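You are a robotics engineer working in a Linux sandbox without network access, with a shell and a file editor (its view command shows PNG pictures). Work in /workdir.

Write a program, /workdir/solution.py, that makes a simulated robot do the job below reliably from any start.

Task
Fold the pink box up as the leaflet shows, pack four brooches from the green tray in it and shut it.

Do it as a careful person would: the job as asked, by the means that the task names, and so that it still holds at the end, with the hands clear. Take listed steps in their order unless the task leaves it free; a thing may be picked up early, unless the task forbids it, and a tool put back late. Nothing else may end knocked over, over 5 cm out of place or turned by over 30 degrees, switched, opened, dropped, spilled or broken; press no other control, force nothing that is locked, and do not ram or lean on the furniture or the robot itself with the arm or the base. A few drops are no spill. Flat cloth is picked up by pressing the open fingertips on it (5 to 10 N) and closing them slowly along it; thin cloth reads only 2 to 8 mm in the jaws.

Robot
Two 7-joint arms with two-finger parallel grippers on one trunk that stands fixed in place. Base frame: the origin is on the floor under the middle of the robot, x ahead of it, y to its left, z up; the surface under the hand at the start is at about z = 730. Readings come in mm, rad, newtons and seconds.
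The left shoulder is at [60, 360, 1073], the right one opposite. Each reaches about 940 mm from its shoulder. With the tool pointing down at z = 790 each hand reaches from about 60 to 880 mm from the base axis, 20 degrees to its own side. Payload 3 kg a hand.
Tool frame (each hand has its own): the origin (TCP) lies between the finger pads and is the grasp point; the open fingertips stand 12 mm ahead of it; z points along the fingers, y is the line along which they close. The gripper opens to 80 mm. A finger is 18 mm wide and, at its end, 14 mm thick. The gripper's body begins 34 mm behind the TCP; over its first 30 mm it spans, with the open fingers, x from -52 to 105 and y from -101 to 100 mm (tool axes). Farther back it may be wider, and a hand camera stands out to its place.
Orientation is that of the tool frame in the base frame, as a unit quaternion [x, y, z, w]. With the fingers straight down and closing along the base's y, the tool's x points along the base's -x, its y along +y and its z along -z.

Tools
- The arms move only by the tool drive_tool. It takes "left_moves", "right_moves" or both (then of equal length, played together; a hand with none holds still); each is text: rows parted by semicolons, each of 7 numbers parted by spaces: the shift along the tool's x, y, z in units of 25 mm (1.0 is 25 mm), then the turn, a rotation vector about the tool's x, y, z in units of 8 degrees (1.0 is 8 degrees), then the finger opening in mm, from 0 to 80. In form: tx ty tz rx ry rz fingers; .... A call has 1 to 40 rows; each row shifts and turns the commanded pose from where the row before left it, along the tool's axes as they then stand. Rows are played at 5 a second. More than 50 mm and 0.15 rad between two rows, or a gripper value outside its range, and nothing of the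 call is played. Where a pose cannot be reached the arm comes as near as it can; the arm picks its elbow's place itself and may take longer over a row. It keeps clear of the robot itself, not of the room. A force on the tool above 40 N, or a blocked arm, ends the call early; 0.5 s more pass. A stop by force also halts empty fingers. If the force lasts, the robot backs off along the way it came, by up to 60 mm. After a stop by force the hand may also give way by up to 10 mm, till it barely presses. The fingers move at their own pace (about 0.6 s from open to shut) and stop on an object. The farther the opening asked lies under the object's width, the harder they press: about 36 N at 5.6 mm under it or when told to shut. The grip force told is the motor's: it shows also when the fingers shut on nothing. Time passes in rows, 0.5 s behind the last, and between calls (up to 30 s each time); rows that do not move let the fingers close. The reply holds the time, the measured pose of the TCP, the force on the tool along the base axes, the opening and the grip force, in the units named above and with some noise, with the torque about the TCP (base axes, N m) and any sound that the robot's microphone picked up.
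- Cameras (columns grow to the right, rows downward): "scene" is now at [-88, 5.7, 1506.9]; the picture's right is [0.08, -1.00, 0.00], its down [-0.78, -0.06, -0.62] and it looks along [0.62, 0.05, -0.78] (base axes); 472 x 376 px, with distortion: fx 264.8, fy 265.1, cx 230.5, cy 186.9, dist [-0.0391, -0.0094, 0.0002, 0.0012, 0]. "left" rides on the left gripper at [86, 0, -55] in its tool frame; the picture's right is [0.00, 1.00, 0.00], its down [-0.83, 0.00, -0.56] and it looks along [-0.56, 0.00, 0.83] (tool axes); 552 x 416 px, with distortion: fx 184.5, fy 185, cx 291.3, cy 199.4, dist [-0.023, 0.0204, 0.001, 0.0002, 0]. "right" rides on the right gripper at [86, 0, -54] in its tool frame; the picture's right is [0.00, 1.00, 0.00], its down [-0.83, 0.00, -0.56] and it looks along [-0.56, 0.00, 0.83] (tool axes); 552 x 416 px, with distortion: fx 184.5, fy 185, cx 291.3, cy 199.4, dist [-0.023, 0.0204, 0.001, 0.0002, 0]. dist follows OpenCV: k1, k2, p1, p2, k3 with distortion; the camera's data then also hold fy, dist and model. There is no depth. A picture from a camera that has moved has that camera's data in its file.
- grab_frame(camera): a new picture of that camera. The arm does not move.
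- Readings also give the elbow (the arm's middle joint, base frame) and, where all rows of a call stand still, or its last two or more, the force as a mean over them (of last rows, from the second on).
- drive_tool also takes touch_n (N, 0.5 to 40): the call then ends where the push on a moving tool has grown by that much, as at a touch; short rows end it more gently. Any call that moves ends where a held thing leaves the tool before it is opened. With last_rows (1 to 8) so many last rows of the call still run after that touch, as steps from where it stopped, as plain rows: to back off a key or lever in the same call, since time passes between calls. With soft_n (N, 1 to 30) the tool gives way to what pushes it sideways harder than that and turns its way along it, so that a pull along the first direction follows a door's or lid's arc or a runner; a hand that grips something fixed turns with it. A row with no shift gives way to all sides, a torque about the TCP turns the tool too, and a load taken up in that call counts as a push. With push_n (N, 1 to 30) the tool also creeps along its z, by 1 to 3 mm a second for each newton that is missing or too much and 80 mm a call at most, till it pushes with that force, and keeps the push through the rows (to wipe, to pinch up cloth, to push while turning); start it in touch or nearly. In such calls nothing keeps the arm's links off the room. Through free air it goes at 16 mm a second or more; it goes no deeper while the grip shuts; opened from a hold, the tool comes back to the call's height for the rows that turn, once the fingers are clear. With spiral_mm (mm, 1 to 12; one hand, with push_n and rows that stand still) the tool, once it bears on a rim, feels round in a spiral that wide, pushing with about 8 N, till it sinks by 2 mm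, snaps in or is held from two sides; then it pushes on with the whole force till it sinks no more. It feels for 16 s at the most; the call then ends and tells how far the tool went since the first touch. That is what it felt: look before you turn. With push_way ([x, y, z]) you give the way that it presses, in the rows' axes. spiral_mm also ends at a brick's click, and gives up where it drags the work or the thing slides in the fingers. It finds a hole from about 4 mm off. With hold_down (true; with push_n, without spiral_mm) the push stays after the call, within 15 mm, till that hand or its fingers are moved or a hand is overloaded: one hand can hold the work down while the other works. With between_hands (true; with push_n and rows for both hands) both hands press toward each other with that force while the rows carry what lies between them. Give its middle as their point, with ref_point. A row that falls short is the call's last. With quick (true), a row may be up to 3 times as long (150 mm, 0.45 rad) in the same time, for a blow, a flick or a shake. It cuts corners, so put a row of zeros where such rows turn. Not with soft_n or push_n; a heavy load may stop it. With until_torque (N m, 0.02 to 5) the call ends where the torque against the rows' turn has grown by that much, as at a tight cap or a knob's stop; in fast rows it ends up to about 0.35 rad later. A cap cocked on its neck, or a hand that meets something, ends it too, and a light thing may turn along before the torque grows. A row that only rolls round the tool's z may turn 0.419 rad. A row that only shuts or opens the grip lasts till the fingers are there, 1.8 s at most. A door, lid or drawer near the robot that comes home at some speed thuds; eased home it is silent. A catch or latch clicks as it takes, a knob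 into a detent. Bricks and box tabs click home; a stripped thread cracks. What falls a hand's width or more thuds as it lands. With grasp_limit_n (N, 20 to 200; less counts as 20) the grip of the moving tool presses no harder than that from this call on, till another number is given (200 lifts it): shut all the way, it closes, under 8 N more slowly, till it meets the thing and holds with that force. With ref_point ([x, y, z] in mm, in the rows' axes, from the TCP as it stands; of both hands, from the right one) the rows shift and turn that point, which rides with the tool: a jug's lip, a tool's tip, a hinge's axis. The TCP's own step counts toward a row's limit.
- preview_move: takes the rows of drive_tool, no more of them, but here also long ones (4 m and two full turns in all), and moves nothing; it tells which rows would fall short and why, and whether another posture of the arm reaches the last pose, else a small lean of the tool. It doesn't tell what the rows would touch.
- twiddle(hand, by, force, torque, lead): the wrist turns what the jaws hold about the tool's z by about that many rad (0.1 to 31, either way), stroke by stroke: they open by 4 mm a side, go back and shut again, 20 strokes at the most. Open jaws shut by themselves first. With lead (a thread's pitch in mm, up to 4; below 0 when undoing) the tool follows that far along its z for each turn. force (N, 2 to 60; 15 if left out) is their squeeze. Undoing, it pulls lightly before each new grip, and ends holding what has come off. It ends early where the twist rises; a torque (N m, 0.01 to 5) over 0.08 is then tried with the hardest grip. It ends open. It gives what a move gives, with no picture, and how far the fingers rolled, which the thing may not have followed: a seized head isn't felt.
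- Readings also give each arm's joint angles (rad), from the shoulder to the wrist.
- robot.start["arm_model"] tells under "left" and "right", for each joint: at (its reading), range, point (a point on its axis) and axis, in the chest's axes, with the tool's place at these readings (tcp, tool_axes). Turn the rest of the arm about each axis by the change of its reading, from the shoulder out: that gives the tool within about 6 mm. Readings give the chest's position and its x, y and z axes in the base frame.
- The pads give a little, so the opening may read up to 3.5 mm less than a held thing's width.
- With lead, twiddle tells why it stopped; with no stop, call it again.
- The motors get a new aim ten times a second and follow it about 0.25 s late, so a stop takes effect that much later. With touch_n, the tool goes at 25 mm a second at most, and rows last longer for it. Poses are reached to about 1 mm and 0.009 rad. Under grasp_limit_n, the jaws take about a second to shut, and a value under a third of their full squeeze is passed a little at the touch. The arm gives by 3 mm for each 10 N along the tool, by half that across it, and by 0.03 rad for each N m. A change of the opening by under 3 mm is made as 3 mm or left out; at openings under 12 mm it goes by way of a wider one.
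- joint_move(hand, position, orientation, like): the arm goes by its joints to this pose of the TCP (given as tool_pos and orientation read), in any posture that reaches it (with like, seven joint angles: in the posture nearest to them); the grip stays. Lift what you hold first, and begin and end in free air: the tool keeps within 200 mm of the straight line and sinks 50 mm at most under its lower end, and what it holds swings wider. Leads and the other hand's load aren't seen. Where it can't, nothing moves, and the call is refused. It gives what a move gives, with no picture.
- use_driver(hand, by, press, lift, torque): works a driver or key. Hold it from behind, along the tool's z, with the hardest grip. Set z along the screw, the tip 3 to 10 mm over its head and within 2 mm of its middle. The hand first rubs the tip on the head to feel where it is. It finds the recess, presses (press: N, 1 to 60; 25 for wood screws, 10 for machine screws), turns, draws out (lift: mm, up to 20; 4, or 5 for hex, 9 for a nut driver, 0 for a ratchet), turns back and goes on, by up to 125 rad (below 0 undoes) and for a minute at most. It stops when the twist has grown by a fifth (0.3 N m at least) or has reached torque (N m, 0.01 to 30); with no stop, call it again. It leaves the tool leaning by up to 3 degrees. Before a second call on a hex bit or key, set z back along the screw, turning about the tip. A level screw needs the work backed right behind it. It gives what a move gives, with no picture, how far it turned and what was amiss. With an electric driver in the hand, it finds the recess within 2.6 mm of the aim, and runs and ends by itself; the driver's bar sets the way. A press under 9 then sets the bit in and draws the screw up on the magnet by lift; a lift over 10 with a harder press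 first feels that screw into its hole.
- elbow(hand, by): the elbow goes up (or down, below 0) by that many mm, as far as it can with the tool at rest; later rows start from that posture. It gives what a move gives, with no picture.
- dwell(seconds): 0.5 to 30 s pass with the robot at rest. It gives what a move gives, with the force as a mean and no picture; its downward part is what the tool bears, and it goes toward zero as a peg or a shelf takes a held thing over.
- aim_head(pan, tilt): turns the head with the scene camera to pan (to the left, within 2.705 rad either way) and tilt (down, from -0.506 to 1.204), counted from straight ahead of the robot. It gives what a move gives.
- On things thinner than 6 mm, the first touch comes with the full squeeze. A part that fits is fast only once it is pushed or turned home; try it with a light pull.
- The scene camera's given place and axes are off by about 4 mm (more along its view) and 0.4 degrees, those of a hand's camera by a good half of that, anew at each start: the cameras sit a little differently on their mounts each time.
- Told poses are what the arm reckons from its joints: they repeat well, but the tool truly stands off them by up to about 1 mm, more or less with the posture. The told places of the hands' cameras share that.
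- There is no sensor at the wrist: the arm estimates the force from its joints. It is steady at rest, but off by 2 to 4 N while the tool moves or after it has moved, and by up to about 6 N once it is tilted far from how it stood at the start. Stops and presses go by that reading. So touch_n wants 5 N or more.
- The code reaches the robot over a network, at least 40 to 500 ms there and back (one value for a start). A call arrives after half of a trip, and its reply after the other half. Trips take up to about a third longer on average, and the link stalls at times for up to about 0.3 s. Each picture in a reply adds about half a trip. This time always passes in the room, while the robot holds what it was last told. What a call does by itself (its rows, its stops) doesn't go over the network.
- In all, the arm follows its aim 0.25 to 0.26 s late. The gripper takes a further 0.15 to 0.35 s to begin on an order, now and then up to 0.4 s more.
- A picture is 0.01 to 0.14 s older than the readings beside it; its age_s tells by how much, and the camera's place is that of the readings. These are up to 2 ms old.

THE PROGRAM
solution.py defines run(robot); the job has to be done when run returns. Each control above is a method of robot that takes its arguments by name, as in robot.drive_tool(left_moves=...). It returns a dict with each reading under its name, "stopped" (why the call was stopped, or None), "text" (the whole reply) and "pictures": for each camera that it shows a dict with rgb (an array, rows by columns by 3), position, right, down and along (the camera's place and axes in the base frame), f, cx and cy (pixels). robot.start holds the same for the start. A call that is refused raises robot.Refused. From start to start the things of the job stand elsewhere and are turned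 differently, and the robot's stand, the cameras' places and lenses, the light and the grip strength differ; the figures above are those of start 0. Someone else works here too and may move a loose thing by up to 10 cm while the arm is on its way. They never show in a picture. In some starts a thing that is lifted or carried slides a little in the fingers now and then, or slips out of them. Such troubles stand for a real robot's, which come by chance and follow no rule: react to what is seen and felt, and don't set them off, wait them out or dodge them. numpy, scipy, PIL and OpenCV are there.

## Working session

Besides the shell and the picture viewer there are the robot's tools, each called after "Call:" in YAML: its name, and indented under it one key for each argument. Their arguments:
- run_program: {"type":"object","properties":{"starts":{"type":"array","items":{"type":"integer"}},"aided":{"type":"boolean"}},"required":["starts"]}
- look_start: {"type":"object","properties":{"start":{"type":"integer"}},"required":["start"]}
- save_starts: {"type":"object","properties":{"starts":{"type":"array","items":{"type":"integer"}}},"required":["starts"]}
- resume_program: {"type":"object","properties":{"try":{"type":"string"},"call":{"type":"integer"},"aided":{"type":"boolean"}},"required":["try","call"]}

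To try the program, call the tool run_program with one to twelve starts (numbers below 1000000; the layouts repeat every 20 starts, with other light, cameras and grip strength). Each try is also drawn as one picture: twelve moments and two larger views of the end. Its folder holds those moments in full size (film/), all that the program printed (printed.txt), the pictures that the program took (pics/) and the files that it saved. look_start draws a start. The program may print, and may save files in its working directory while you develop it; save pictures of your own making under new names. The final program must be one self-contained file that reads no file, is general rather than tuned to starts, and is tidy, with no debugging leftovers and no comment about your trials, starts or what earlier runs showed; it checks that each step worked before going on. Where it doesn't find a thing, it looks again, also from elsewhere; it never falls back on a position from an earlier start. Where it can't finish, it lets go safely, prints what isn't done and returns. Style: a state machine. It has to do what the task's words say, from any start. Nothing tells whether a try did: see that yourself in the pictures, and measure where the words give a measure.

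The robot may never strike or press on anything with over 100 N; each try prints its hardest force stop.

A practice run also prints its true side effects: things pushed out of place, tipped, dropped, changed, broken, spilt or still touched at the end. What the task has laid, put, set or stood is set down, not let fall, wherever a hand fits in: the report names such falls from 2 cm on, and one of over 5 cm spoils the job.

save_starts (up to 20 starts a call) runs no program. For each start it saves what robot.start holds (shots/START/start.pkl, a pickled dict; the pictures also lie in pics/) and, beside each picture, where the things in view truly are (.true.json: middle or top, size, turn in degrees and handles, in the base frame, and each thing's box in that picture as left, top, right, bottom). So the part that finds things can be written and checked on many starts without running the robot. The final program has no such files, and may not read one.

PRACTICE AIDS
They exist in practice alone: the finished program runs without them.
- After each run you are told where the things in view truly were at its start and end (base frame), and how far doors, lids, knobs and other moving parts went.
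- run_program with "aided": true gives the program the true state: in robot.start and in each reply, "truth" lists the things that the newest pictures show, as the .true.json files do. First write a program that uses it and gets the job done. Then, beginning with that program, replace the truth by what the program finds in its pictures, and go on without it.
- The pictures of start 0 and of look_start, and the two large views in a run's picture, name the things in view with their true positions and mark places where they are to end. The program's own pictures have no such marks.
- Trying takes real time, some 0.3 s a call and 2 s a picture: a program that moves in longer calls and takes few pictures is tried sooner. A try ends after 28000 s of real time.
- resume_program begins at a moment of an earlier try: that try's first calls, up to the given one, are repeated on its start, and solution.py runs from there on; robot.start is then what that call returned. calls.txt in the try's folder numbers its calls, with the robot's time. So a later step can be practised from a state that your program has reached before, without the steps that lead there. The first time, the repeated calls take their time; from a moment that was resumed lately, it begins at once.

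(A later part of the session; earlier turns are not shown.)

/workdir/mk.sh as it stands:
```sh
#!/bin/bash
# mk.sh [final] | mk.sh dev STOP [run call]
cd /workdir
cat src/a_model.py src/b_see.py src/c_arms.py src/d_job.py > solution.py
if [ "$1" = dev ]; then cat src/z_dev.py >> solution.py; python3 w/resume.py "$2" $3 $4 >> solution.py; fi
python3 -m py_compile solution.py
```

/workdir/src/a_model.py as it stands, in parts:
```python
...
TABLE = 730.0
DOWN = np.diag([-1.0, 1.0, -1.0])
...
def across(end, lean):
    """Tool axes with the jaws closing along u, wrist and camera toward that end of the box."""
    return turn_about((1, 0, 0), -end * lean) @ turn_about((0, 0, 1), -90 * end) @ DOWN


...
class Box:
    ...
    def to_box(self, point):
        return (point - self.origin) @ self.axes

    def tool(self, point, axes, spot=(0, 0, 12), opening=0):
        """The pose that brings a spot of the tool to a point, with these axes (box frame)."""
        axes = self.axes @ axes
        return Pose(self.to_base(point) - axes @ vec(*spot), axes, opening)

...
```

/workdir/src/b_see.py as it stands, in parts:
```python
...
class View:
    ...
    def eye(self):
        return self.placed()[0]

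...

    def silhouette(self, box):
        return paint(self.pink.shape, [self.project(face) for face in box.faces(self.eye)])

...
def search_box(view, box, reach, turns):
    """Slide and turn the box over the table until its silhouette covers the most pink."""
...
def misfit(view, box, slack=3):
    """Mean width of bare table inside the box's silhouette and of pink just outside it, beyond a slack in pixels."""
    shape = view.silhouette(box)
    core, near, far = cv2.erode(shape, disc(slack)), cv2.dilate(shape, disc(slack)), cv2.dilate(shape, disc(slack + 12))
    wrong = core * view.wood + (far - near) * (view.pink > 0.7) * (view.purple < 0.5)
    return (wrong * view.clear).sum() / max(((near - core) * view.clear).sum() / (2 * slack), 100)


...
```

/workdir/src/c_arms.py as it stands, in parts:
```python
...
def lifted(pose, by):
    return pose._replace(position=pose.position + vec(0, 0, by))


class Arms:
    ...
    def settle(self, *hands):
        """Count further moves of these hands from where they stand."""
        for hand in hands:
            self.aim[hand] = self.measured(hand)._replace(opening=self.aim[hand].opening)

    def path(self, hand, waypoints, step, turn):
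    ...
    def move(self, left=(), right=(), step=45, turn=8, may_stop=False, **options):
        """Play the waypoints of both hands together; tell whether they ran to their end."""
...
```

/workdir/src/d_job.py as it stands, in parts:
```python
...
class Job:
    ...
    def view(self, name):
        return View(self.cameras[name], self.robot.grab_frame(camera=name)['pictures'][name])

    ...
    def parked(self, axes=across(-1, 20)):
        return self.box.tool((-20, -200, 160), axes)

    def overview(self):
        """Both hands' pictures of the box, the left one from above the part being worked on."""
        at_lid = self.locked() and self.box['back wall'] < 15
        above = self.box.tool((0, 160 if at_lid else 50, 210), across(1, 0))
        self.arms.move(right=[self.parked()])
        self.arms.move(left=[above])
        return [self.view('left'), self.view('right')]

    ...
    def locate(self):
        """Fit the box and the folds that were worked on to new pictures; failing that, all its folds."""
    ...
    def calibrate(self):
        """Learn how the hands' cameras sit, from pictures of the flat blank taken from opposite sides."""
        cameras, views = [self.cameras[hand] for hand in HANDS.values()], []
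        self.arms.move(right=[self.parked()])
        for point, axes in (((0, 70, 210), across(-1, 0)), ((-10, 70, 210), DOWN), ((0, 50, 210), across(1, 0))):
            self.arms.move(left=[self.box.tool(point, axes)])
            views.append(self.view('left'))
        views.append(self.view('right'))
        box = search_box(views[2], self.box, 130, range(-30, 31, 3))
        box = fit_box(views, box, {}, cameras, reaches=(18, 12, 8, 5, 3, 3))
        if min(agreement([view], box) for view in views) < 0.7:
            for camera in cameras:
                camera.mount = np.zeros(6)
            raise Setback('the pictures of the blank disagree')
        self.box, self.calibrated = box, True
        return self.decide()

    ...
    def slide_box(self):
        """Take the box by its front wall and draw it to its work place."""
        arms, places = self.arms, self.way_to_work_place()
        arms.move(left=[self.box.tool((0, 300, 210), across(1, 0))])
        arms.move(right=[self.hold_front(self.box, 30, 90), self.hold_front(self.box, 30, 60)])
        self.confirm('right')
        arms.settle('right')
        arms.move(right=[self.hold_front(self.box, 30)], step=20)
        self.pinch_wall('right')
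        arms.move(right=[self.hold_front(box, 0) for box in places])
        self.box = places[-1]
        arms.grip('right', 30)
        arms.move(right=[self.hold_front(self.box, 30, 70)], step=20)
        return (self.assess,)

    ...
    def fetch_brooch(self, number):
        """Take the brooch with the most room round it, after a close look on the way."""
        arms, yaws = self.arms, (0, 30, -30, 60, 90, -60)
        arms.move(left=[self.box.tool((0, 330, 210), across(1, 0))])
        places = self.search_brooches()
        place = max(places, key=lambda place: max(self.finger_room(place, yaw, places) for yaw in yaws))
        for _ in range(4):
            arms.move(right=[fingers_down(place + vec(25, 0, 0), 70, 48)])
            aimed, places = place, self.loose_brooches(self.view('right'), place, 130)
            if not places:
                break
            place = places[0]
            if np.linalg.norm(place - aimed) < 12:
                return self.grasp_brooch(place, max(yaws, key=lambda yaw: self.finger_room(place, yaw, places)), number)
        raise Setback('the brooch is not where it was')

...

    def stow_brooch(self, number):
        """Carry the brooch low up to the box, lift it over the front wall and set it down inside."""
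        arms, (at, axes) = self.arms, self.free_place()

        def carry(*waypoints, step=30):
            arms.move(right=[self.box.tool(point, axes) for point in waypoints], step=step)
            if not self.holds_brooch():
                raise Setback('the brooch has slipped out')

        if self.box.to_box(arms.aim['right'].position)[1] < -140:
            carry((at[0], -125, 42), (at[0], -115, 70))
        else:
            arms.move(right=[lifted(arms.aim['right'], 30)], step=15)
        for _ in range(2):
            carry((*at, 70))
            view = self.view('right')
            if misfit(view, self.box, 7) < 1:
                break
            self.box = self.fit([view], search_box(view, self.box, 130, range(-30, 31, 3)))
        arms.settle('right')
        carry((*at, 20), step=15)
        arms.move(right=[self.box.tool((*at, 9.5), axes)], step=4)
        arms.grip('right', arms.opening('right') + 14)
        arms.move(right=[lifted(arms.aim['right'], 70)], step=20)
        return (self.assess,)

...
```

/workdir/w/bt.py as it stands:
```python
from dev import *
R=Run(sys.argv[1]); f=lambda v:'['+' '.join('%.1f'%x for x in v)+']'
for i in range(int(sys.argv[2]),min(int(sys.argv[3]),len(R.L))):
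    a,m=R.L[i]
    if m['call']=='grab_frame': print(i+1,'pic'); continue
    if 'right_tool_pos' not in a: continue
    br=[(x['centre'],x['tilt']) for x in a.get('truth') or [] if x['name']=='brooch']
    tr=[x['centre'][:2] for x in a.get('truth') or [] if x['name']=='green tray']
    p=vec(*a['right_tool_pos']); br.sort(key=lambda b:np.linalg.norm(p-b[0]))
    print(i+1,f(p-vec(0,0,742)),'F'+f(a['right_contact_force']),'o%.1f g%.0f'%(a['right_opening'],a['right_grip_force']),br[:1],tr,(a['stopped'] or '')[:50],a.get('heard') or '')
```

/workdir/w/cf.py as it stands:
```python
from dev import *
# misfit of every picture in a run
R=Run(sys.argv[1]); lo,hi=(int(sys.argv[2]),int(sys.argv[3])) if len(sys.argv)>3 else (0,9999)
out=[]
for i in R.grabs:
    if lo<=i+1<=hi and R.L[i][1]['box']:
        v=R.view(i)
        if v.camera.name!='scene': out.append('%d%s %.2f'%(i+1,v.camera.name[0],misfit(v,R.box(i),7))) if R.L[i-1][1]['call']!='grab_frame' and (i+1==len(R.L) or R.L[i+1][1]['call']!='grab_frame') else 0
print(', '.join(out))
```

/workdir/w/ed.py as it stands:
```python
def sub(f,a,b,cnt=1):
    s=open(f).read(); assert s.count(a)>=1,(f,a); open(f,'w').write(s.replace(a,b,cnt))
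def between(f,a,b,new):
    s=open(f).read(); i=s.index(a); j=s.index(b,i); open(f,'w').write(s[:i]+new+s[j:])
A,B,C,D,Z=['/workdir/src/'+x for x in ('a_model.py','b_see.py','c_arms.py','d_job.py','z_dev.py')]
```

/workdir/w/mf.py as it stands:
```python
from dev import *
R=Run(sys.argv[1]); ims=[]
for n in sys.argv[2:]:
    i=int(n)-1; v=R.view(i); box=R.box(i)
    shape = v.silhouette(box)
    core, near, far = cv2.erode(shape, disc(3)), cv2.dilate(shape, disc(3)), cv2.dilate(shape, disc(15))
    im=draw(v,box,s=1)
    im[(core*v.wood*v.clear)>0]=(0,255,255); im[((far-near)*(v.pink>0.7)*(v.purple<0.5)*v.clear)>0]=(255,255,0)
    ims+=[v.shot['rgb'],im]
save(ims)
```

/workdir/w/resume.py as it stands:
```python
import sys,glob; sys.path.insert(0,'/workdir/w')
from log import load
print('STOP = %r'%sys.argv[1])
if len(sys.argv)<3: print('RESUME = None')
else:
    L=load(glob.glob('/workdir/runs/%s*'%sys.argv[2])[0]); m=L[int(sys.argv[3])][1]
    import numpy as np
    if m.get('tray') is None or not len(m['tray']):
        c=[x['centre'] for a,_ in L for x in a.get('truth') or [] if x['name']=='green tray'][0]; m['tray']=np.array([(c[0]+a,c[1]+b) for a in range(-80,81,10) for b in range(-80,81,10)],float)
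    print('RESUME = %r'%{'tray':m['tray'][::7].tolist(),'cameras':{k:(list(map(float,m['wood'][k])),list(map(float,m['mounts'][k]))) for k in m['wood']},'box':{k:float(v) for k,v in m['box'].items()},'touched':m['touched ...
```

Call:
resume_program:
  try: "054_start5"
  call: 293
  aided: true

```text
start 5: the program ran to its end; ended at 800 s after 126 calls; force stops 0; side effects: none; picture: runs/056_start5/film.png
truly, at the start (base frame, mm): pink box middle [504.0, 180.0, 731.0], turned 26.0 degrees; brooch middle [675.0, -160.0, 746.0], turned -29.0 degrees; pink box inside top [503.0, 181.0, 733.0], turned 26.0 degrees; brooch middle [639.0, -225.0, 746.0], turned 51.0 degrees; brooch middle [573.0, -189.0, 746.0], turned 91.0 degrees; brooch middle [609.0, -123.0, 746.0], turned 11.0 degrees; pink box right front ear middle [642.0, 139.0, 731.0], turned to -0.0 degrees (shut 90.0, open 0.0); box leaflet middle [789.0, 286.0, 863.0], turned -81.0 degrees; pink box front wall middle [546.0, 94.0, 731.0], turned to -0.0 degrees (shut 90.0, open 0.0); pink box wall top middle [559.0, 69.0, 731.0], turned to -0.0 degrees (shut 90.0, open 0.0); pink box right side middle [599.0, 227.0, 731.0], turned to -0.0 degrees (shut 90.0, open 0.0); pink box inner wall middle [571.0, 44.0, 731.0], turned to -0.0 degrees (shut 90.0, open 0.0); pink box right back ear middle [556.0, 313.0, 731.0], turned to 0.0 degrees (shut 90.0, open 0.0); pink box left front ear middle [452.0, 46.0, 731.0], turned to -0.0 degrees (shut 90.0, open 0.0); green tray middle [624.0, -175.0, 735.0], turned 151.0 degrees; pink box back wall middle [461.0, 266.0, 731.0], turned to -0.0 degrees (shut 90.0, open 0.0)
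truly, at the end (base frame, mm): pink box middle [442.0, 93.0, 731.0], turned 0.0 degrees; brooch middle [440.0, 125.0, 745.0], turned 141.0 degrees; pink box inside top [442.0, 95.0, 733.0], turned 0.0 degrees; brooch middle [440.0, 68.0, 745.0], turned 159.0 degrees; brooch middle [492.0, 103.0, 745.0], turned -29.0 degrees; brooch middle [395.0, 98.0, 745.0], turned 12.0 degrees; pink box lid flap middle [444.0, 308.0, 855.0], turned to 71.4 degrees (shut 90.0, open 0.0); pink box right lid wing middle [521.0, 250.0, 815.0], turned to 90.1 degrees (shut 90.0, open 0.0); pink box wall top middle [442.0, 24.0, 781.0], turned to 85.4 degrees (shut 90.0, open 0.0); pink box left lid wing middle [367.0, 252.0, 815.0], turned to 90.0 degrees (shut 90.0, open 0.0); pink box lid middle [444.0, 259.0, 798.0], turned to 0.2 degrees (shut 90.0, open 0.0); pink box right back ear middle [497.0, 161.0, 756.0], turned to 90.0 degrees (shut 90.0, open 0.0); pink box left back ear middle [389.0, 161.0, 756.0], turned to 90.3 degrees (shut 90.0, open 0.0); pink box front wall middle [442.0, 21.0, 756.0], turned to 89.4 degrees (shut 90.0, open 0.0); pink box inner wall middle [442.0, 28.0, 757.0], turned to 93.7 degrees (shut 90.0, open 0.0); pink box back wall middle [443.0, 185.0, 746.0], turned to 34.9 degrees (shut 90.0, open 0.0)
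truly, parts that move: pink box right front ear turns from 90 (shut) to 0 (open) degrees: -0 at the start, -0 to -0 on the way, -0 at the end; pink box front wall turns from 90 (shut) to 0 (open) degrees: -0 at the start, -0 to 89.4 on the way, 89.4 at the end; pink box wall top turns from 90 (shut) to 0 (open) degrees: -0 at the start, -0 to 85.4 on the way, 85.4 at the end; pink box right side turns from 90 (shut) to 0 (open) degrees: -0 at the start, -0 to 89 on the way, 89 at the end; pink box inner wall turns from 90 (shut) to 0 (open) degrees: -0 at the start, -0 to 93.7 on the way, 93.7 at the end; pink box right back ear turns from 90 (shut) to 0 (open) degrees: 0 at the start, 0 to 90 on the way, 90 at the end; pink box left front ear turns from 90 (shut) to 0 (open) degrees: -0 at the start, -0 to 89.6 on the way, 89.6 at the end; pink box back wall turns from 90 (shut) to 0 (open) degrees: -0 at the start, -0 to 35.2 on the way, 34.9 at the end
 89/89 nw 91/90 nbe 91/90 nfe 90/0
    packed [[-2.0, 33.0]]
[48 t647] fetch_brooch 2 m0.0 a0.88 true 442 93 y0 err -1.6 0.7 -0.6 | fw 88/89 wt 90/85 iw 90/94 bw 38/35 lid -2/0 flap 74/71 fs 89/89 fw 90/90 fbe 90/90 ffe 90/0 ns 89/89 nw 91/90 nbe 91/90 nfe 90/0
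    packed [[-1.0, -24.0], [-1.0, 32.0]]
[70 t684] fetch_brooch 3 m0.0 a0.89 true 442 93 y0 err -1.3 0.5 -0.6 | fw 88/89 wt 90/85 iw 90/94 bw 38/35 lid -2/0 flap 74/71 fs 89/89 fw 90/90 fbe 90/90 ffe 90/0 ns 89/89 nw 91/90 nbe 91/90 nfe 90/90
    packed [[-1.0, -23.0], [-2.0, 33.0], [48.0, 13.0]]
[90 t719] shut_lid m0.0 a0.87 true 442 93 y0 err -1.6 0.8 -0.5 | fw 88/89 wt 90/85 iw 90/94 bw 38/35 lid -2/0 flap 74/71 fs 89/89 fw 90/90 fbe 90/90 ffe 90/0 ns 89/89 nw 91/90 nbe 91/90 nfe 90/90
    packed [[-1.0, -24.0], [-1.0, 32.0], [-47.0, 5.0], [48.0, 12.0]]
shut_lid: the box has been moved
[97 t735] shut_lid m0.0 a0.90 true 442 93 y0 err -1.6 0.4 -0.6 | fw 88/89 wt 90/85 iw 90/94 bw 38/35 lid -2/0 flap 74/71 fs 89/89 fw 90/90 fbe 90/90 ffe 90/0 ns 89/89 nw 91/90 nbe 91/90 nfe 90/90
    packed [[-1.0, -24.0], [-1.0, 33.0], [-46.0, 5.0], [49.0, 13.0]]
shut_lid: the box has been moved
[104 t750] shut_lid m0.0 a0.89 true 442 93 y0 err -1.4 0.4 -0.4 | fw 88/89 wt 90/85 iw 90/94 bw 38/35 lid -2/0 flap 74/71 fs 89/89 fw 90/90 fbe 90/90 ffe 90/0 ns 89/89 nw 91/90 nbe 91/90 nfe 90/90
    packed [[-1.0, -24.0], [-2.0, 32.0], [-47.0, 5.0], [48.0, 12.0]]
shut_lid: the box has been moved
[111 t764] shut_lid m0.0 a0.89 true 442 93 y0 err -1.7 -0.0 -0.6 | fw 88/89 wt 90/85 iw 90/94 bw 38/35 lid -2/0 flap 74/71 fs 89/89 fw 90/90 fbe 90/90 ffe 90/0 ns 89/89 nw 91/90 nbe 91/90 nfe 90/90
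    packed [[-1.0, -23.0], [-1.0, 33.0], [-47.0, 5.0], [49.0, 13.0]]
shut_lid: the box has been moved
[118 t780] shut_lid m0.0 a0.90 true 442 93 y0 err -1.6 0.2 -0.5 | fw 88/89 wt 90/85 iw 90/94 bw 38/35 lid -2/0 flap 74/71 fs 89/89 fw 90/90 fbe 90/90 ffe 90/0 ns 89/89 nw 91/90 nbe 91/90 nfe 90/90
    packed [[-1.0, -24.0], [-1.0, 33.0], [-47.0, 5.0], [48.0, 13.0]]
shut_lid: the box has been moved
[125 t797] shut_lid m0.0 a0.90 true 442 93 y0 err -1.5 0.3 -0.6 | fw 88/89 wt 90/85 iw 90/94 bw 38/35 lid -2/0 flap 74/71 fs 89/89 fw 90/90 fbe 90/90 ffe 90/0 ns 89/89 nw 91/90 nbe 91/90 nfe 90/90
    packed [[-1.0, -24.0], [-1.0, 33.0], [-47.0, 6.0], [48.0, 13.0]]
Not done: the lid is not shut
{'scene': array([0., 0., 0., 0., 0., 0.]), 'right': array([ 1.5,  2.8,  5.6, -0.1, -0.2, -0.1]), 'left': array([6.3, 3.3, 1.2, 0.3, 0. , 0.3])} 338.0
```

```bash
cd /workdir/w; python3 cf.py 056_start5; sed -i 's/disc(3)/disc(7)/g; s/disc(15)/disc(19)/' mf.py; python3 mf.py 056_start5 92 82; python3 bt.py 056_start5 48 70 | grep -v pic
```

```text
7r 0.00, 9r 0.00, 16r 0.02, 27r 0.00, 29r 0.00, 31r 0.00, 33r 0.00, 40r 0.05, 51r 0.00, 53r 0.00, 60r 1.98, 62r 0.00, 73r 0.00, 75r 0.00, 82r 0.06, 92r 1.65, 99r 1.66, 106r 1.64, 113r 1.65, 120r 1.63
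49 [418.2 -110.8 159.5] F[-0.6 -0.6 -0.1] o0.0 g23 [([440.0, 68.0, 745.0], 0)] [[624.0, -175.0]]  
50 [623.9 -175.7 190.2] F[-0.7 -0.8 -0.7] o48.1 g0 [([675.0, -160.0, 746.0], 0)] [[624.0, -175.0]]  
52 [700.0 -156.4 70.3] F[0.4 0.4 -0.6] o48.1 g0 [([675.0, -160.0, 746.0], 0)] [[624.0, -175.0]]  
54 [677.3 -156.6 35.2] F[0.1 -0.1 -1.2] o48.1 g0 [([675.0, -160.0, 746.0], 0)] [[624.0, -175.0]]  
55 [677.5 -157.1 10.6] F[0.7 0.8 -1.5] o48.1 g0 [([675.0, -160.0, 746.0], 0)] [[624.0, -175.0]]  
56 [677.6 -157.1 10.8] F[0.8 0.6 -1.6] o24.7 g27 [([675.0, -157.0, 747.0], 2)] [[624.0, -174.0]]  
57 [676.7 -156.7 41.5] F[-0.2 -1.6 -1.6] o24.2 g26 [([674.0, -157.0, 778.0], 2)] [[624.0, -174.0]]  
58 [483.6 -21.2 68.1] F[-0.1 -0.6 -1.5] o24.2 g27 [([481.0, -21.0, 804.0], 2)] [[624.0, -174.0]]  
59 [485.3 98.7 67.4] F[-1.9 -0.7 0.4] o24.2 g26 [([483.0, 99.0, 804.0], 2)] []  
61 [493.9 103.5 67.8] F[-1.0 -0.4 -1.2] o24.2 g26 [([492.0, 104.0, 804.0], 2)] []  
63 [493.9 103.1 19.1] F[-0.5 0.0 -1.8] o24.2 g27 [([492.0, 103.0, 755.0], 2)] []  
64 [494.2 103.1 9.5] F[-0.2 -0.4 -2.0] o24.2 g26 [([492.0, 103.0, 746.0], 2)] []  
65 [494.0 103.5 9.7] F[0.2 -0.2 -0.1] o38.2 g0 [([492.0, 103.0, 745.0], 0)] []  
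66 [494.1 102.6 79.5] F[0.1 -1.6 -2.2] o38.2 g0 [([492.0, 103.0, 745.0], 0)] []  
67 [427.9 -105.8 158.0] F[-1.2 -0.5 -1.2] o0.0 g22 [([440.0, 68.0, 745.0], 0)] [[624.0, -174.0]]  
68 [428.1 -106.1 158.7] F[-0.7 -0.5 -1.8] o0.0 g22 [([440.0, 68.0, 745.0], 0)] []  
```

View /workdir/w/o.png

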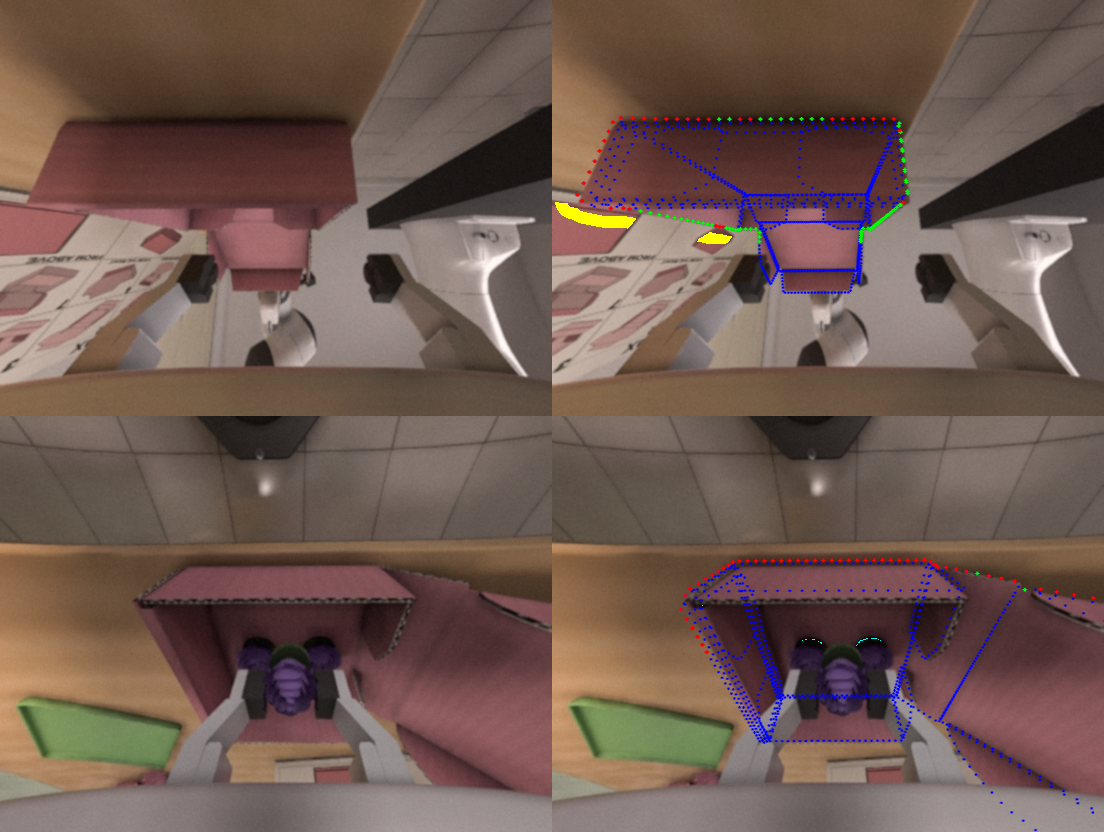

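```bash
cd /workdir; python3 - <<'E'
import sys; sys.path.insert(0,'w')
from ed import *
sub(B,"    def silhouette(self, box):",'''    def near(self, box):
        """The pixels that look at the table round the box."""
        rows, columns = np.indices(self.pink.shape)
        rays = np.dstack([(columns - self.shot['cx']) / self.shot['f'], (rows - self.shot['cy']) / self.shot['fy'],
                          np.ones(rows.shape)]) @ self.axes
        u, v, _ = np.moveaxis(box.to_box(self.eye + rays * (TABLE - self.eye[2]) / np.minimum(rays[..., 2:], -1e-3)), 2, 0)
        return (np.abs(u) < 180) & (np.abs(v - 60) < 300)

    def silhouette(self, box):''')
sub(B,"(view.purple < 0.5)\n","(view.purple < 0.5) * view.near(box)\n")
between(D,"        if self.box.to_box(arms.aim['right'].position)[1] < -140:","        arms.settle('right')\n        carry((*at, 20)",'''        if self.box.to_box(arms.aim['right'].position)[1] < -140:
            carry((at[0], -125, 42), (at[0], -115, 70), (*at, 70))
        else:
            arms.move(right=[lifted(arms.aim['right'], 30)], step=15)
            carry((*at, 70))
        if misfit(self.view('right'), self.box, 7) > 1 and not looked_again:
            self.locate()
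            self.make_way()
            return self.stow_brooch, number, True
''')
sub(D,"def stow_brooch(self, number):","def stow_brooch(self, number, looked_again=False):")
sub(D,"        arms.move(left=[self.box.tool((0, 330, 210), across(1, 0))])\n        places = self.search","        self.make_way()\n        places = self.search")
sub(D,"        arms.move(left=[self.box.tool((0, 300, 210), across(1, 0))])\n","        self.make_way()\n")
sub(D,"    def overview(self):",'''    def make_way(self):
        self.arms.move(left=[self.box.tool((0, 300, 210), across(1, 0))])

    def overview(self):''')
sub(D,"""        self.arms.move(right=[self.parked()])
        for point, axes in (((0, 70""","""        self.make_way()
        for pose in (self.box.tool((-10, -50, 190), DOWN), self.parked()):
            self.arms.move(right=[pose])
            views.append(self.view('right'))
        for point, axes in (((0, 70""")
sub(D,"""        views.append(self.view('right'))
        box = search_box(views[2], self.box""","""        box = search_box(views[-1], self.box""")
E
cd w; python3 cf.py 056_start5; cd ..; ./mk.sh dev '' ; python3 w/fake.py 5 | tail -4; ./mk.sh dev '' 056 89; grep -n "^383 \|^382 \|^384 " runs/056_start5/calls.txt
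```

```text
7r 0.00, 9r 0.00, 16r 0.02, 27r 0.00, 29r 0.00, 31r 0.00, 33r 0.00, 40r 0.05, 51r 0.00, 53r 0.00, 60r 1.98, 62r 0.00, 73r 0.00, 75r 0.00, 82r 0.06, 92r 0.00, 99r 0.00, 106r 0.00, 113r 0.00, 120r 0.00
The box is folded, packed and shut.
[329 t647] None m0.0 a0.86 at 436 84 y-0.2 | fw 84/0 wt 90/0 iw 90/0 bw 91/0 lid 100/0 flap 88/0 fs 89/0 fw 89/0 fbe 89/0 ffe 90/0 ns 89/0 nw 89/0 nbe 89/0 nfe 90/0
    packed [[-0.0, -14.0], [-0.0, 41.0], [43.0, 11.0], [-44.0, 9.0]]
{'scene': array([0., 0., 0., 0., 0., 0.]), 'right': array([ 0. ,  0. ,  0.6, -0. , -0. , -0. ]), 'left': array([ 0.7,  0. ,  1.2, -0.1,  0.1,  0.1])} 338.0
382:382 719.3 s grab_frame
383:383 719.8 s grab_frame
384:384 725.9 s drive_tool
```

Call:
resume_program:
  try: "056_start5"
  call: 383
  aided: true

```text
start 5: the program ran to its end; ended at 769 s after 22 calls; force stops 0; side effects: none; picture: runs/057_start5/film.png
truly, at the start (base frame, mm): pink box middle [504.0, 180.0, 731.0], turned 26.0 degrees; brooch middle [675.0, -160.0, 746.0], turned -29.0 degrees; pink box inside top [503.0, 181.0, 733.0], turned 26.0 degrees; brooch middle [639.0, -225.0, 746.0], turned 51.0 degrees; brooch middle [573.0, -189.0, 746.0], turned 91.0 degrees; brooch middle [609.0, -123.0, 746.0], turned 11.0 degrees; pink box right front ear middle [642.0, 139.0, 731.0], turned to -0.0 degrees (shut 90.0, open 0.0); box leaflet middle [789.0, 286.0, 863.0], turned -81.0 degrees; pink box front wall middle [546.0, 94.0, 731.0], turned to -0.0 degrees (shut 90.0, open 0.0); pink box wall top middle [559.0, 69.0, 731.0], turned to -0.0 degrees (shut 90.0, open 0.0); pink box right side middle [599.0, 227.0, 731.0], turned to -0.0 degrees (shut 90.0, open 0.0); pink box inner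 wall middle [571.0, 44.0, 731.0], turned to -0.0 degrees (shut 90.0, open 0.0); pink box right back ear middle [556.0, 313.0, 731.0], turned to 0.0 degrees (shut 90.0, open 0.0); pink box left front ear middle [452.0, 46.0, 731.0], turned to -0.0 degrees (shut 90.0, open 0.0); green tray middle [624.0, -175.0, 735.0], turned 151.0 degrees; pink box back wall middle [461.0, 266.0, 731.0], turned to -0.0 degrees (shut 90.0, open 0.0)
truly, at the end (base frame, mm): pink box middle [444.0, 81.0, 731.0], turned -1.0 degrees; pink box wall top middle [443.0, 12.0, 781.0], turned to 86.1 degrees (shut 90.0, open 0.0); pink box lid middle [444.0, 88.0, 780.0], turned to 92.9 degrees (shut 90.0, open 0.0); pink box front wall middle [443.0, 9.0, 756.0], turned to 89.4 degrees (shut 90.0, open 0.0); pink box inner wall middle [443.0, 16.0, 757.0], turned to 93.0 degrees (shut 90.0, open 0.0); pink box lid flap middle [443.0, 20.0, 760.0], turned to 86.8 degrees (shut 90.0, open 0.0); pink box back wall middle [445.0, 153.0, 756.0], turned to 87.4 degrees (shut 90.0, open 0.0); pink box left lid wing middle [367.0, 86.0, 762.0], turned to 89.9 degrees (shut 90.0, open 0.0); pink box left side middle [362.0, 82.0, 756.0], turned to 89.5 degrees (shut 90.0, open 0.0); pink box right side middle [525.0, 79.0, 756.0], turned to 89.5 degrees (shut 90.0, open 0.0); green tray middle [624.0, -174.0, 735.0], turned 151.0 degrees; box leaflet middle [789.0, 286.0, 863.0], turned -81.0 degrees
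truly, parts that move: pink box right front ear turns from 90 (shut) to 0 (open) degrees: -0 at the start, -0 to -0 on the way, -0 at the end; pink box front wall turns from 90 (shut) to 0 (open) degrees: -0 at the start, -0 to 90 on the way, 89.4 at the end; pink box wall top turns from 90 (shut) to 0 (open) degrees: -0 at the start, -0 to 86.1 on the way, 86.1 at the end; pink box right side turns from 90 (shut) to 0 (open) degrees: -0 at the start, -0 to 89.5 on the way, 89.5 at the end; pink box inner wall turns from 90 (shut) to 0 (open) degrees: -0 at the start, -0 to 93.7 on the way, 93 at the end; pink box right back ear turns from 90 (shut) to 0 (open) degrees: 0 at the start, 0 to 90.9 on the way, 89.5 at the end; pink box left front ear turns from 90 (shut) to 0 (open) degrees: -0 at the start, -0 to -0 on the way, -0 at the end; pink box back wall turns from 90 (shut) to 0 (open) degrees: -0 at the start, -0 to 90.5 on the way, 87.4 at the end
[4 t724] shut_lid m0.0 a0.87 true 442 93 y0 err -1.3 0.5 -0.5 | fw 88/89 wt 90/85 iw 90/94 bw 38/35 lid -2/0 flap 74/71 fs 89/0 fw 90/90 fbe 90/90 ffe 90/0 ns 89/0 nw 91/90 nbe 91/90 nfe 90/0
    packed [[-1.0, -24.0], [-2.0, 33.0], [-47.0, 5.0], [48.0, 12.0]]
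The box is folded, packed and shut.
[22 t768] None m0.1 a0.85 true 444 81 y-1 err -2.3 1.0 0.3 | fw 88/89 wt 90/86 iw 90/93 bw 89/87 lid 88/93 flap 88/87 fs 89/90 fw 90/90 fbe 90/90 ffe 90/0 ns 89/90 nw 91/90 nbe 91/90 nfe 90/0
    packed [[-1.0, -24.0], [-2.0, 33.0], [-47.0, 5.0], [48.0, 12.0]]
{'scene': array([0., 0., 0., 0., 0., 0.]), 'right': array([ 1.5,  2.8,  5.6, -0.1, -0.2, -0.1]), 'left': array([6.3, 3.3, 1.2, 0.3, 0. , 0.3])} 338.0
```

```bash
cd /workdir; ls; ls src w runs | head -150; cat mk.sh; wc src/*.py
```

```text
__pycache__
lib0.py
lib1.py
main.py
mk.sh
pics
runs
shots
solution.py
src
start0
steps.py
tools.py
w
runs:
002_start0
003_start0
004_start9
005_start17
006_start17
007_start17
008_start17
009_start17
010_start17
011_start17
012_start17
013_start17
014_start17
015_start17
016_start17
017_start17
018_start17
019_start17
020_start17
021_start17
022_start17
023_start17
024_start17
025_start17
026_start17
027_start17
028_start17
029_start17
030_start17
031_start17
032_start17
033_start17
034_start17
035_start17
036_start17
037_start17
038_start17
039_start17
040_start17
041_start17
042_start17
043_start17
044_start17
045_start17
046_start17
047_start17
048_start14
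048_start5
049_start14
049_start5
050_start14
050_start5
051_start5
052_start5
053_start5
054_start5
055_start5
056_start5
057_start5

src:
a_model.py
b_see.py
c_arms.py
d_job.py
z_dev.py

w:
all0.png
all1.png
arm.py
bd.py
bt.py
cf.py
cv.py
dev.py
ds.py
ed.py
fake.py
geom.py
hand.py
l003.png
l005.png
lay.py
log.py
maps.py
mf.py
o.png
o2.png
outline.py
p.sh
q.py
resume.py
s0.png
sc.py
t1.py
t2.py
t3.py
t4.py
tr.py
#!/bin/bash
# mk.sh [final] | mk.sh dev STOP [run call]
cd /workdir
cat src/a_model.py src/b_see.py src/c_arms.py src/d_job.py > solution.py
if [ "$1" = dev ]; then cat src/z_dev.py >> solution.py; python3 w/resume.py "$2" $3 $4 >> solution.py; fi
python3 -m py_compile solution.py
  143   696  5268 src/a_model.py
  248  1577 12379 src/b_see.py
   87   388  4137 src/c_arms.py
  702  3804 34367 src/d_job.py
   62   422  3401 src/z_dev.py
 1242  6887 59552 total
```

```bash
cd /workdir; cat src/a_model.py src/c_arms.py
```

```text
"""Fold the pink box, pack four brooches from the green tray in it and shut it.

Lengths are in mm and angles in degrees.  The box frame lies on the table under
the middle of the box's base: v points toward the lid and u to the far side.
"""
from collections import Counter, namedtuple

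import cv2
import numpy as np
from scipy.spatial.transform import Rotation

TABLE = 730.0
DOWN = np.diag([-1.0, 1.0, -1.0])
Pose = namedtuple('Pose', 'position axes opening')


class Setback(Exception):
    """A step did not go as planned: let go, look again and decide anew."""


def vec(*values):
    return np.array(values, float)


def way(angle):
    return vec(np.cos(np.radians(angle)), np.sin(np.radians(angle)))


def turn_about(axis, angle):
    return cv2.Rodrigues(np.radians(angle) * np.asarray(axis, float))[0]


def along(end, lean):
    """Tool axes with the jaws closing along v, the wrist leaning to that end of the box."""
    return turn_about((1, 0, 0), -end * lean) @ DOWN


def across(end, lean):
    """Tool axes with the jaws closing along u, wrist and camera toward that end of the box."""
    return turn_about((1, 0, 0), -end * lean) @ turn_about((0, 0, 1), -90 * end) @ DOWN


# ------------------------------------------------------------------ the box

CARD = 3.0
SIDE_HINGE, SIDE_HEIGHT = 81.5, 48.2
EAR_HINGE = 68.0
WALL_HINGE, WALL_HEIGHT = 71.5, 49.0
TAB = 42.0
LID_LENGTH = 133.5
WING_HINGE, WING_DEPTH = 76.7, 39.0
FLAP_HINGE, FLAP_DEPTH = 254.0, 39.5
SIDES = {1: 'far', -1: 'near'}
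ENDS = {1: 'back', -1: 'front'}
ROLLED = ('front wall', 'wall top', 'inner wall')
Panel = namedtuple('Panel', 'parent hinge outward rim')


def side_name(side):
    return f'{SIDES[side]} side'


def wing_name(side):
    return f'{SIDES[side]} wing'


def ear_name(side, end):
    return f'{SIDES[side]} {ENDS[end]} ear'


def lay_out_blank():
    """The panels of the flat blank, each with its hinge and points round its rim."""
    panels = {}

    def add(name, parent, hinge, outward, corners):
        corners = np.array(corners, float)
        rim = [np.linspace(a, b, max(1, round(np.linalg.norm(b - a) / 6)), endpoint=False)
               for a, b in zip(corners, np.roll(corners, -1, 0))]
        panels[name] = Panel(parent, vec(*hinge, CARD / 2), vec(*outward, 0), np.vstack(rim))

    def add_strip(name, parent, v0, v1, u0, u1):
        add(name, parent, (0, v0), (0, np.sign(v1 - v0)), [(-u0, v0), (u0, v0), (u1, v1), (-u1, v1)])

    add_strip('base', None, -WALL_HINGE, WALL_HINGE, SIDE_HINGE, SIDE_HINGE)
    add_strip('front wall', 'base', -WALL_HINGE, -120.5, 80.5, 80.5)
    add_strip('wall top', 'front wall', -120.5, -127.5, 78, 78)
    tabbed = [(78, -127.5), (75.5, -173), (62, -173), (60, -176), (28, -176), (26, -173)]
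    add('inner wall', 'wall top', (0, -127.5), (0, -1), tabbed + [(-u, v) for u, v in tabbed[::-1]])
    add_strip('back wall', 'base', WALL_HINGE, 120.5, 80.5, 80.5)
    add_strip('lid', 'back wall', 120.5, FLAP_HINGE, WING_HINGE, WING_HINGE)
    add_strip('flap', 'lid', FLAP_HINGE, FLAP_HINGE + FLAP_DEPTH, 71, 60.5)
    for side in SIDES:
        wall = [(81.5, -68), (129.7, -68), (129.7, 68), (81.5, 68)]
        wing = [(76.7, 126.5), (86, 129.5), (100, 143), (109, 157), (116, 173.5), (116, 231), (76.7, 247)]
        ear = [(83.5, 68), (127.8, 68), (127.8, 106), (118, 126.5), (83.5, 126.5)]
        add(side_name(side), 'base', (side * SIDE_HINGE, 0), (side, 0), wall * vec(side, 1))
        add(wing_name(side), 'lid', (side * WING_HINGE, 0), (side, 0), wing * vec(side, 1))
        for end in ENDS:
            add(ear_name(side, end), side_name(side), (0, end * EAR_HINGE), (0, end), ear * vec(side, end))
    return panels


PANELS = lay_out_blank()


class Box:
    """Where the box lies ('x', 'y', 'yaw') and how far each of its panels is folded."""

    def __init__(self, state):
        self.state = {**dict.fromkeys(PANELS, 0.0), **state}
        self.origin = vec(self['x'], self['y'], TABLE)
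        self.axes = turn_about((0, 0, 1), self['yaw'])

    def __getitem__(self, key):
        return self.state[key]

    def changed(self, changes):
        return Box({**self.state, **changes})

    def to_base(self, point):
        return self.origin + self.axes @ np.asarray(point, float)

    def to_box(self, point):
        return (point - self.origin) @ self.axes

    def tool(self, point, axes, spot=(0, 0, 12), opening=0):
        """The pose that brings a spot of the tool to a point, with these axes (box frame)."""
        axes = self.axes @ axes
        return Pose(self.to_base(point) - axes @ vec(*spot), axes, opening)

    def faces(self, eye):
        """The rim of each panel's face that is turned to the eye, in the base frame."""
        frames, faces = {None: (self.axes, self.origin)}, []
        for name, panel in PANELS.items():
            axes, origin = frames[panel.parent]
            fold = turn_about((panel.outward[1], -panel.outward[0], 0), self[name])
            axes, origin = axes @ fold, origin + axes @ (panel.hinge - fold @ panel.hinge)
            frames[name] = axes, origin
            depth = CARD if (eye - origin) @ axes[:, 2] > CARD / 2 else 0
            faces.append(panel.rim @ axes[:, :2].T + origin + depth * axes[:, 2])
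        return faces


# ------------------------------------------------------------------- motion

HANDS = {1: 'left', -1: 'right'}


def lifted(pose, by):
    return pose._replace(position=pose.position + vec(0, 0, by))


class Arms:
    """Drives the hands through waypoints and remembers where each was last sent."""

    def __init__(self, robot):
        self.robot, self.reply, self.clicks = robot, robot.start, 0
        self.aim = {hand: self.measured(hand) for hand in HANDS.values()}

    def measured(self, hand):
        return Pose(vec(*self.reply[f'{hand}_tool_pos']),
                    Rotation.from_quat(self.reply[f'{hand}_orientation']).as_matrix(),
                    float(np.clip(self.reply[f'{hand}_opening'], 0, 80)))

    def opening(self, hand):
        return self.measured(hand).opening

    def force(self, hand):
        return vec(*self.reply[f'{hand}_contact_force'])

    def lag(self, hand):
        """How far the hand stands off its aim: the arm gives way under load."""
        return self.measured(hand).position - self.aim[hand].position

    def settle(self, *hands):
        """Count further moves of these hands from where they stand."""
        for hand in hands:
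            self.aim[hand] = self.measured(hand)._replace(opening=self.aim[hand].opening)

    def path(self, hand, waypoints, step, turn):
        last, poses = self.aim[hand], []
        for goal in waypoints:
            shift, twist = goal.position - last.position, Rotation.from_matrix(last.axes.T @ goal.axes).as_rotvec()
            count = max(1, int(np.ceil(max(np.linalg.norm(shift) / step,
                                           np.degrees(np.linalg.norm(twist)) / turn) - 1e-6)))
            poses += [Pose(last.position + shift * share, last.axes @ Rotation.from_rotvec(twist * share).as_matrix(),
                           goal.opening) for share in np.arange(1, count + 1) / count]
            last = goal
        return poses

    def rows(self, hand, poses):
        rows = []
        for last, pose in zip([self.aim[hand], *poses], poses):
            twist = np.degrees(Rotation.from_matrix(last.axes.T @ pose.axes).as_rotvec())
            row = [*(pose.position - last.position) @ last.axes / 25, *twist / 8, pose.opening]
            rows.append(' '.join(f'{number:.5f}' for number in row))
        return '; '.join(rows)

    def move(self, left=(), right=(), step=45, turn=8, may_stop=False, **options):
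        """Play the waypoints of both hands together; tell whether they ran to their end."""
        paths = {hand: self.path(hand, waypoints, step, turn)
                 for hand, waypoints in (('left', left), ('right', right)) if waypoints}
        length = max(map(len, paths.values()))
        for first in range(0, length, 40):
            parts = {hand: (path + path[-1:] * length)[first:min(first + 40, length)] for hand, path in paths.items()}
            try:
                self.reply = self.robot.drive_tool(
                    **{f'{hand}_moves': self.rows(hand, part) for hand, part in parts.items()}, **options)
            except self.robot.Refused as refusal:
                raise Setback(f'a move was refused ({refusal})') from None
            self.clicks += str(self.reply.get('heard')).count('click')
            self.aim.update({hand: part[-1] for hand, part in parts.items()})
            short = [hand for hand in parts
                     if np.linalg.norm(self.lag(hand)) > 5 + 0.8 * np.linalg.norm(self.force(hand))]
            if self.reply['stopped'] or short:
                self.settle(*(HANDS.values() if self.reply['stopped'] and not may_stop else parts))
                if may_stop:
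                    return False
                raise Setback(self.reply['stopped'] or f'the {short[0]} hand fell short')
        return True

    def one(self, hand, waypoints, **options):
        return self.move(**{hand: waypoints}, **options)

    def grip(self, hand, opening, **options):
        """Set the jaws where the hand stands and tell how wide they ended."""
        self.one(hand, [self.aim[hand]._replace(opening=opening)] * 3, **options)
        return self.opening(hand)
```

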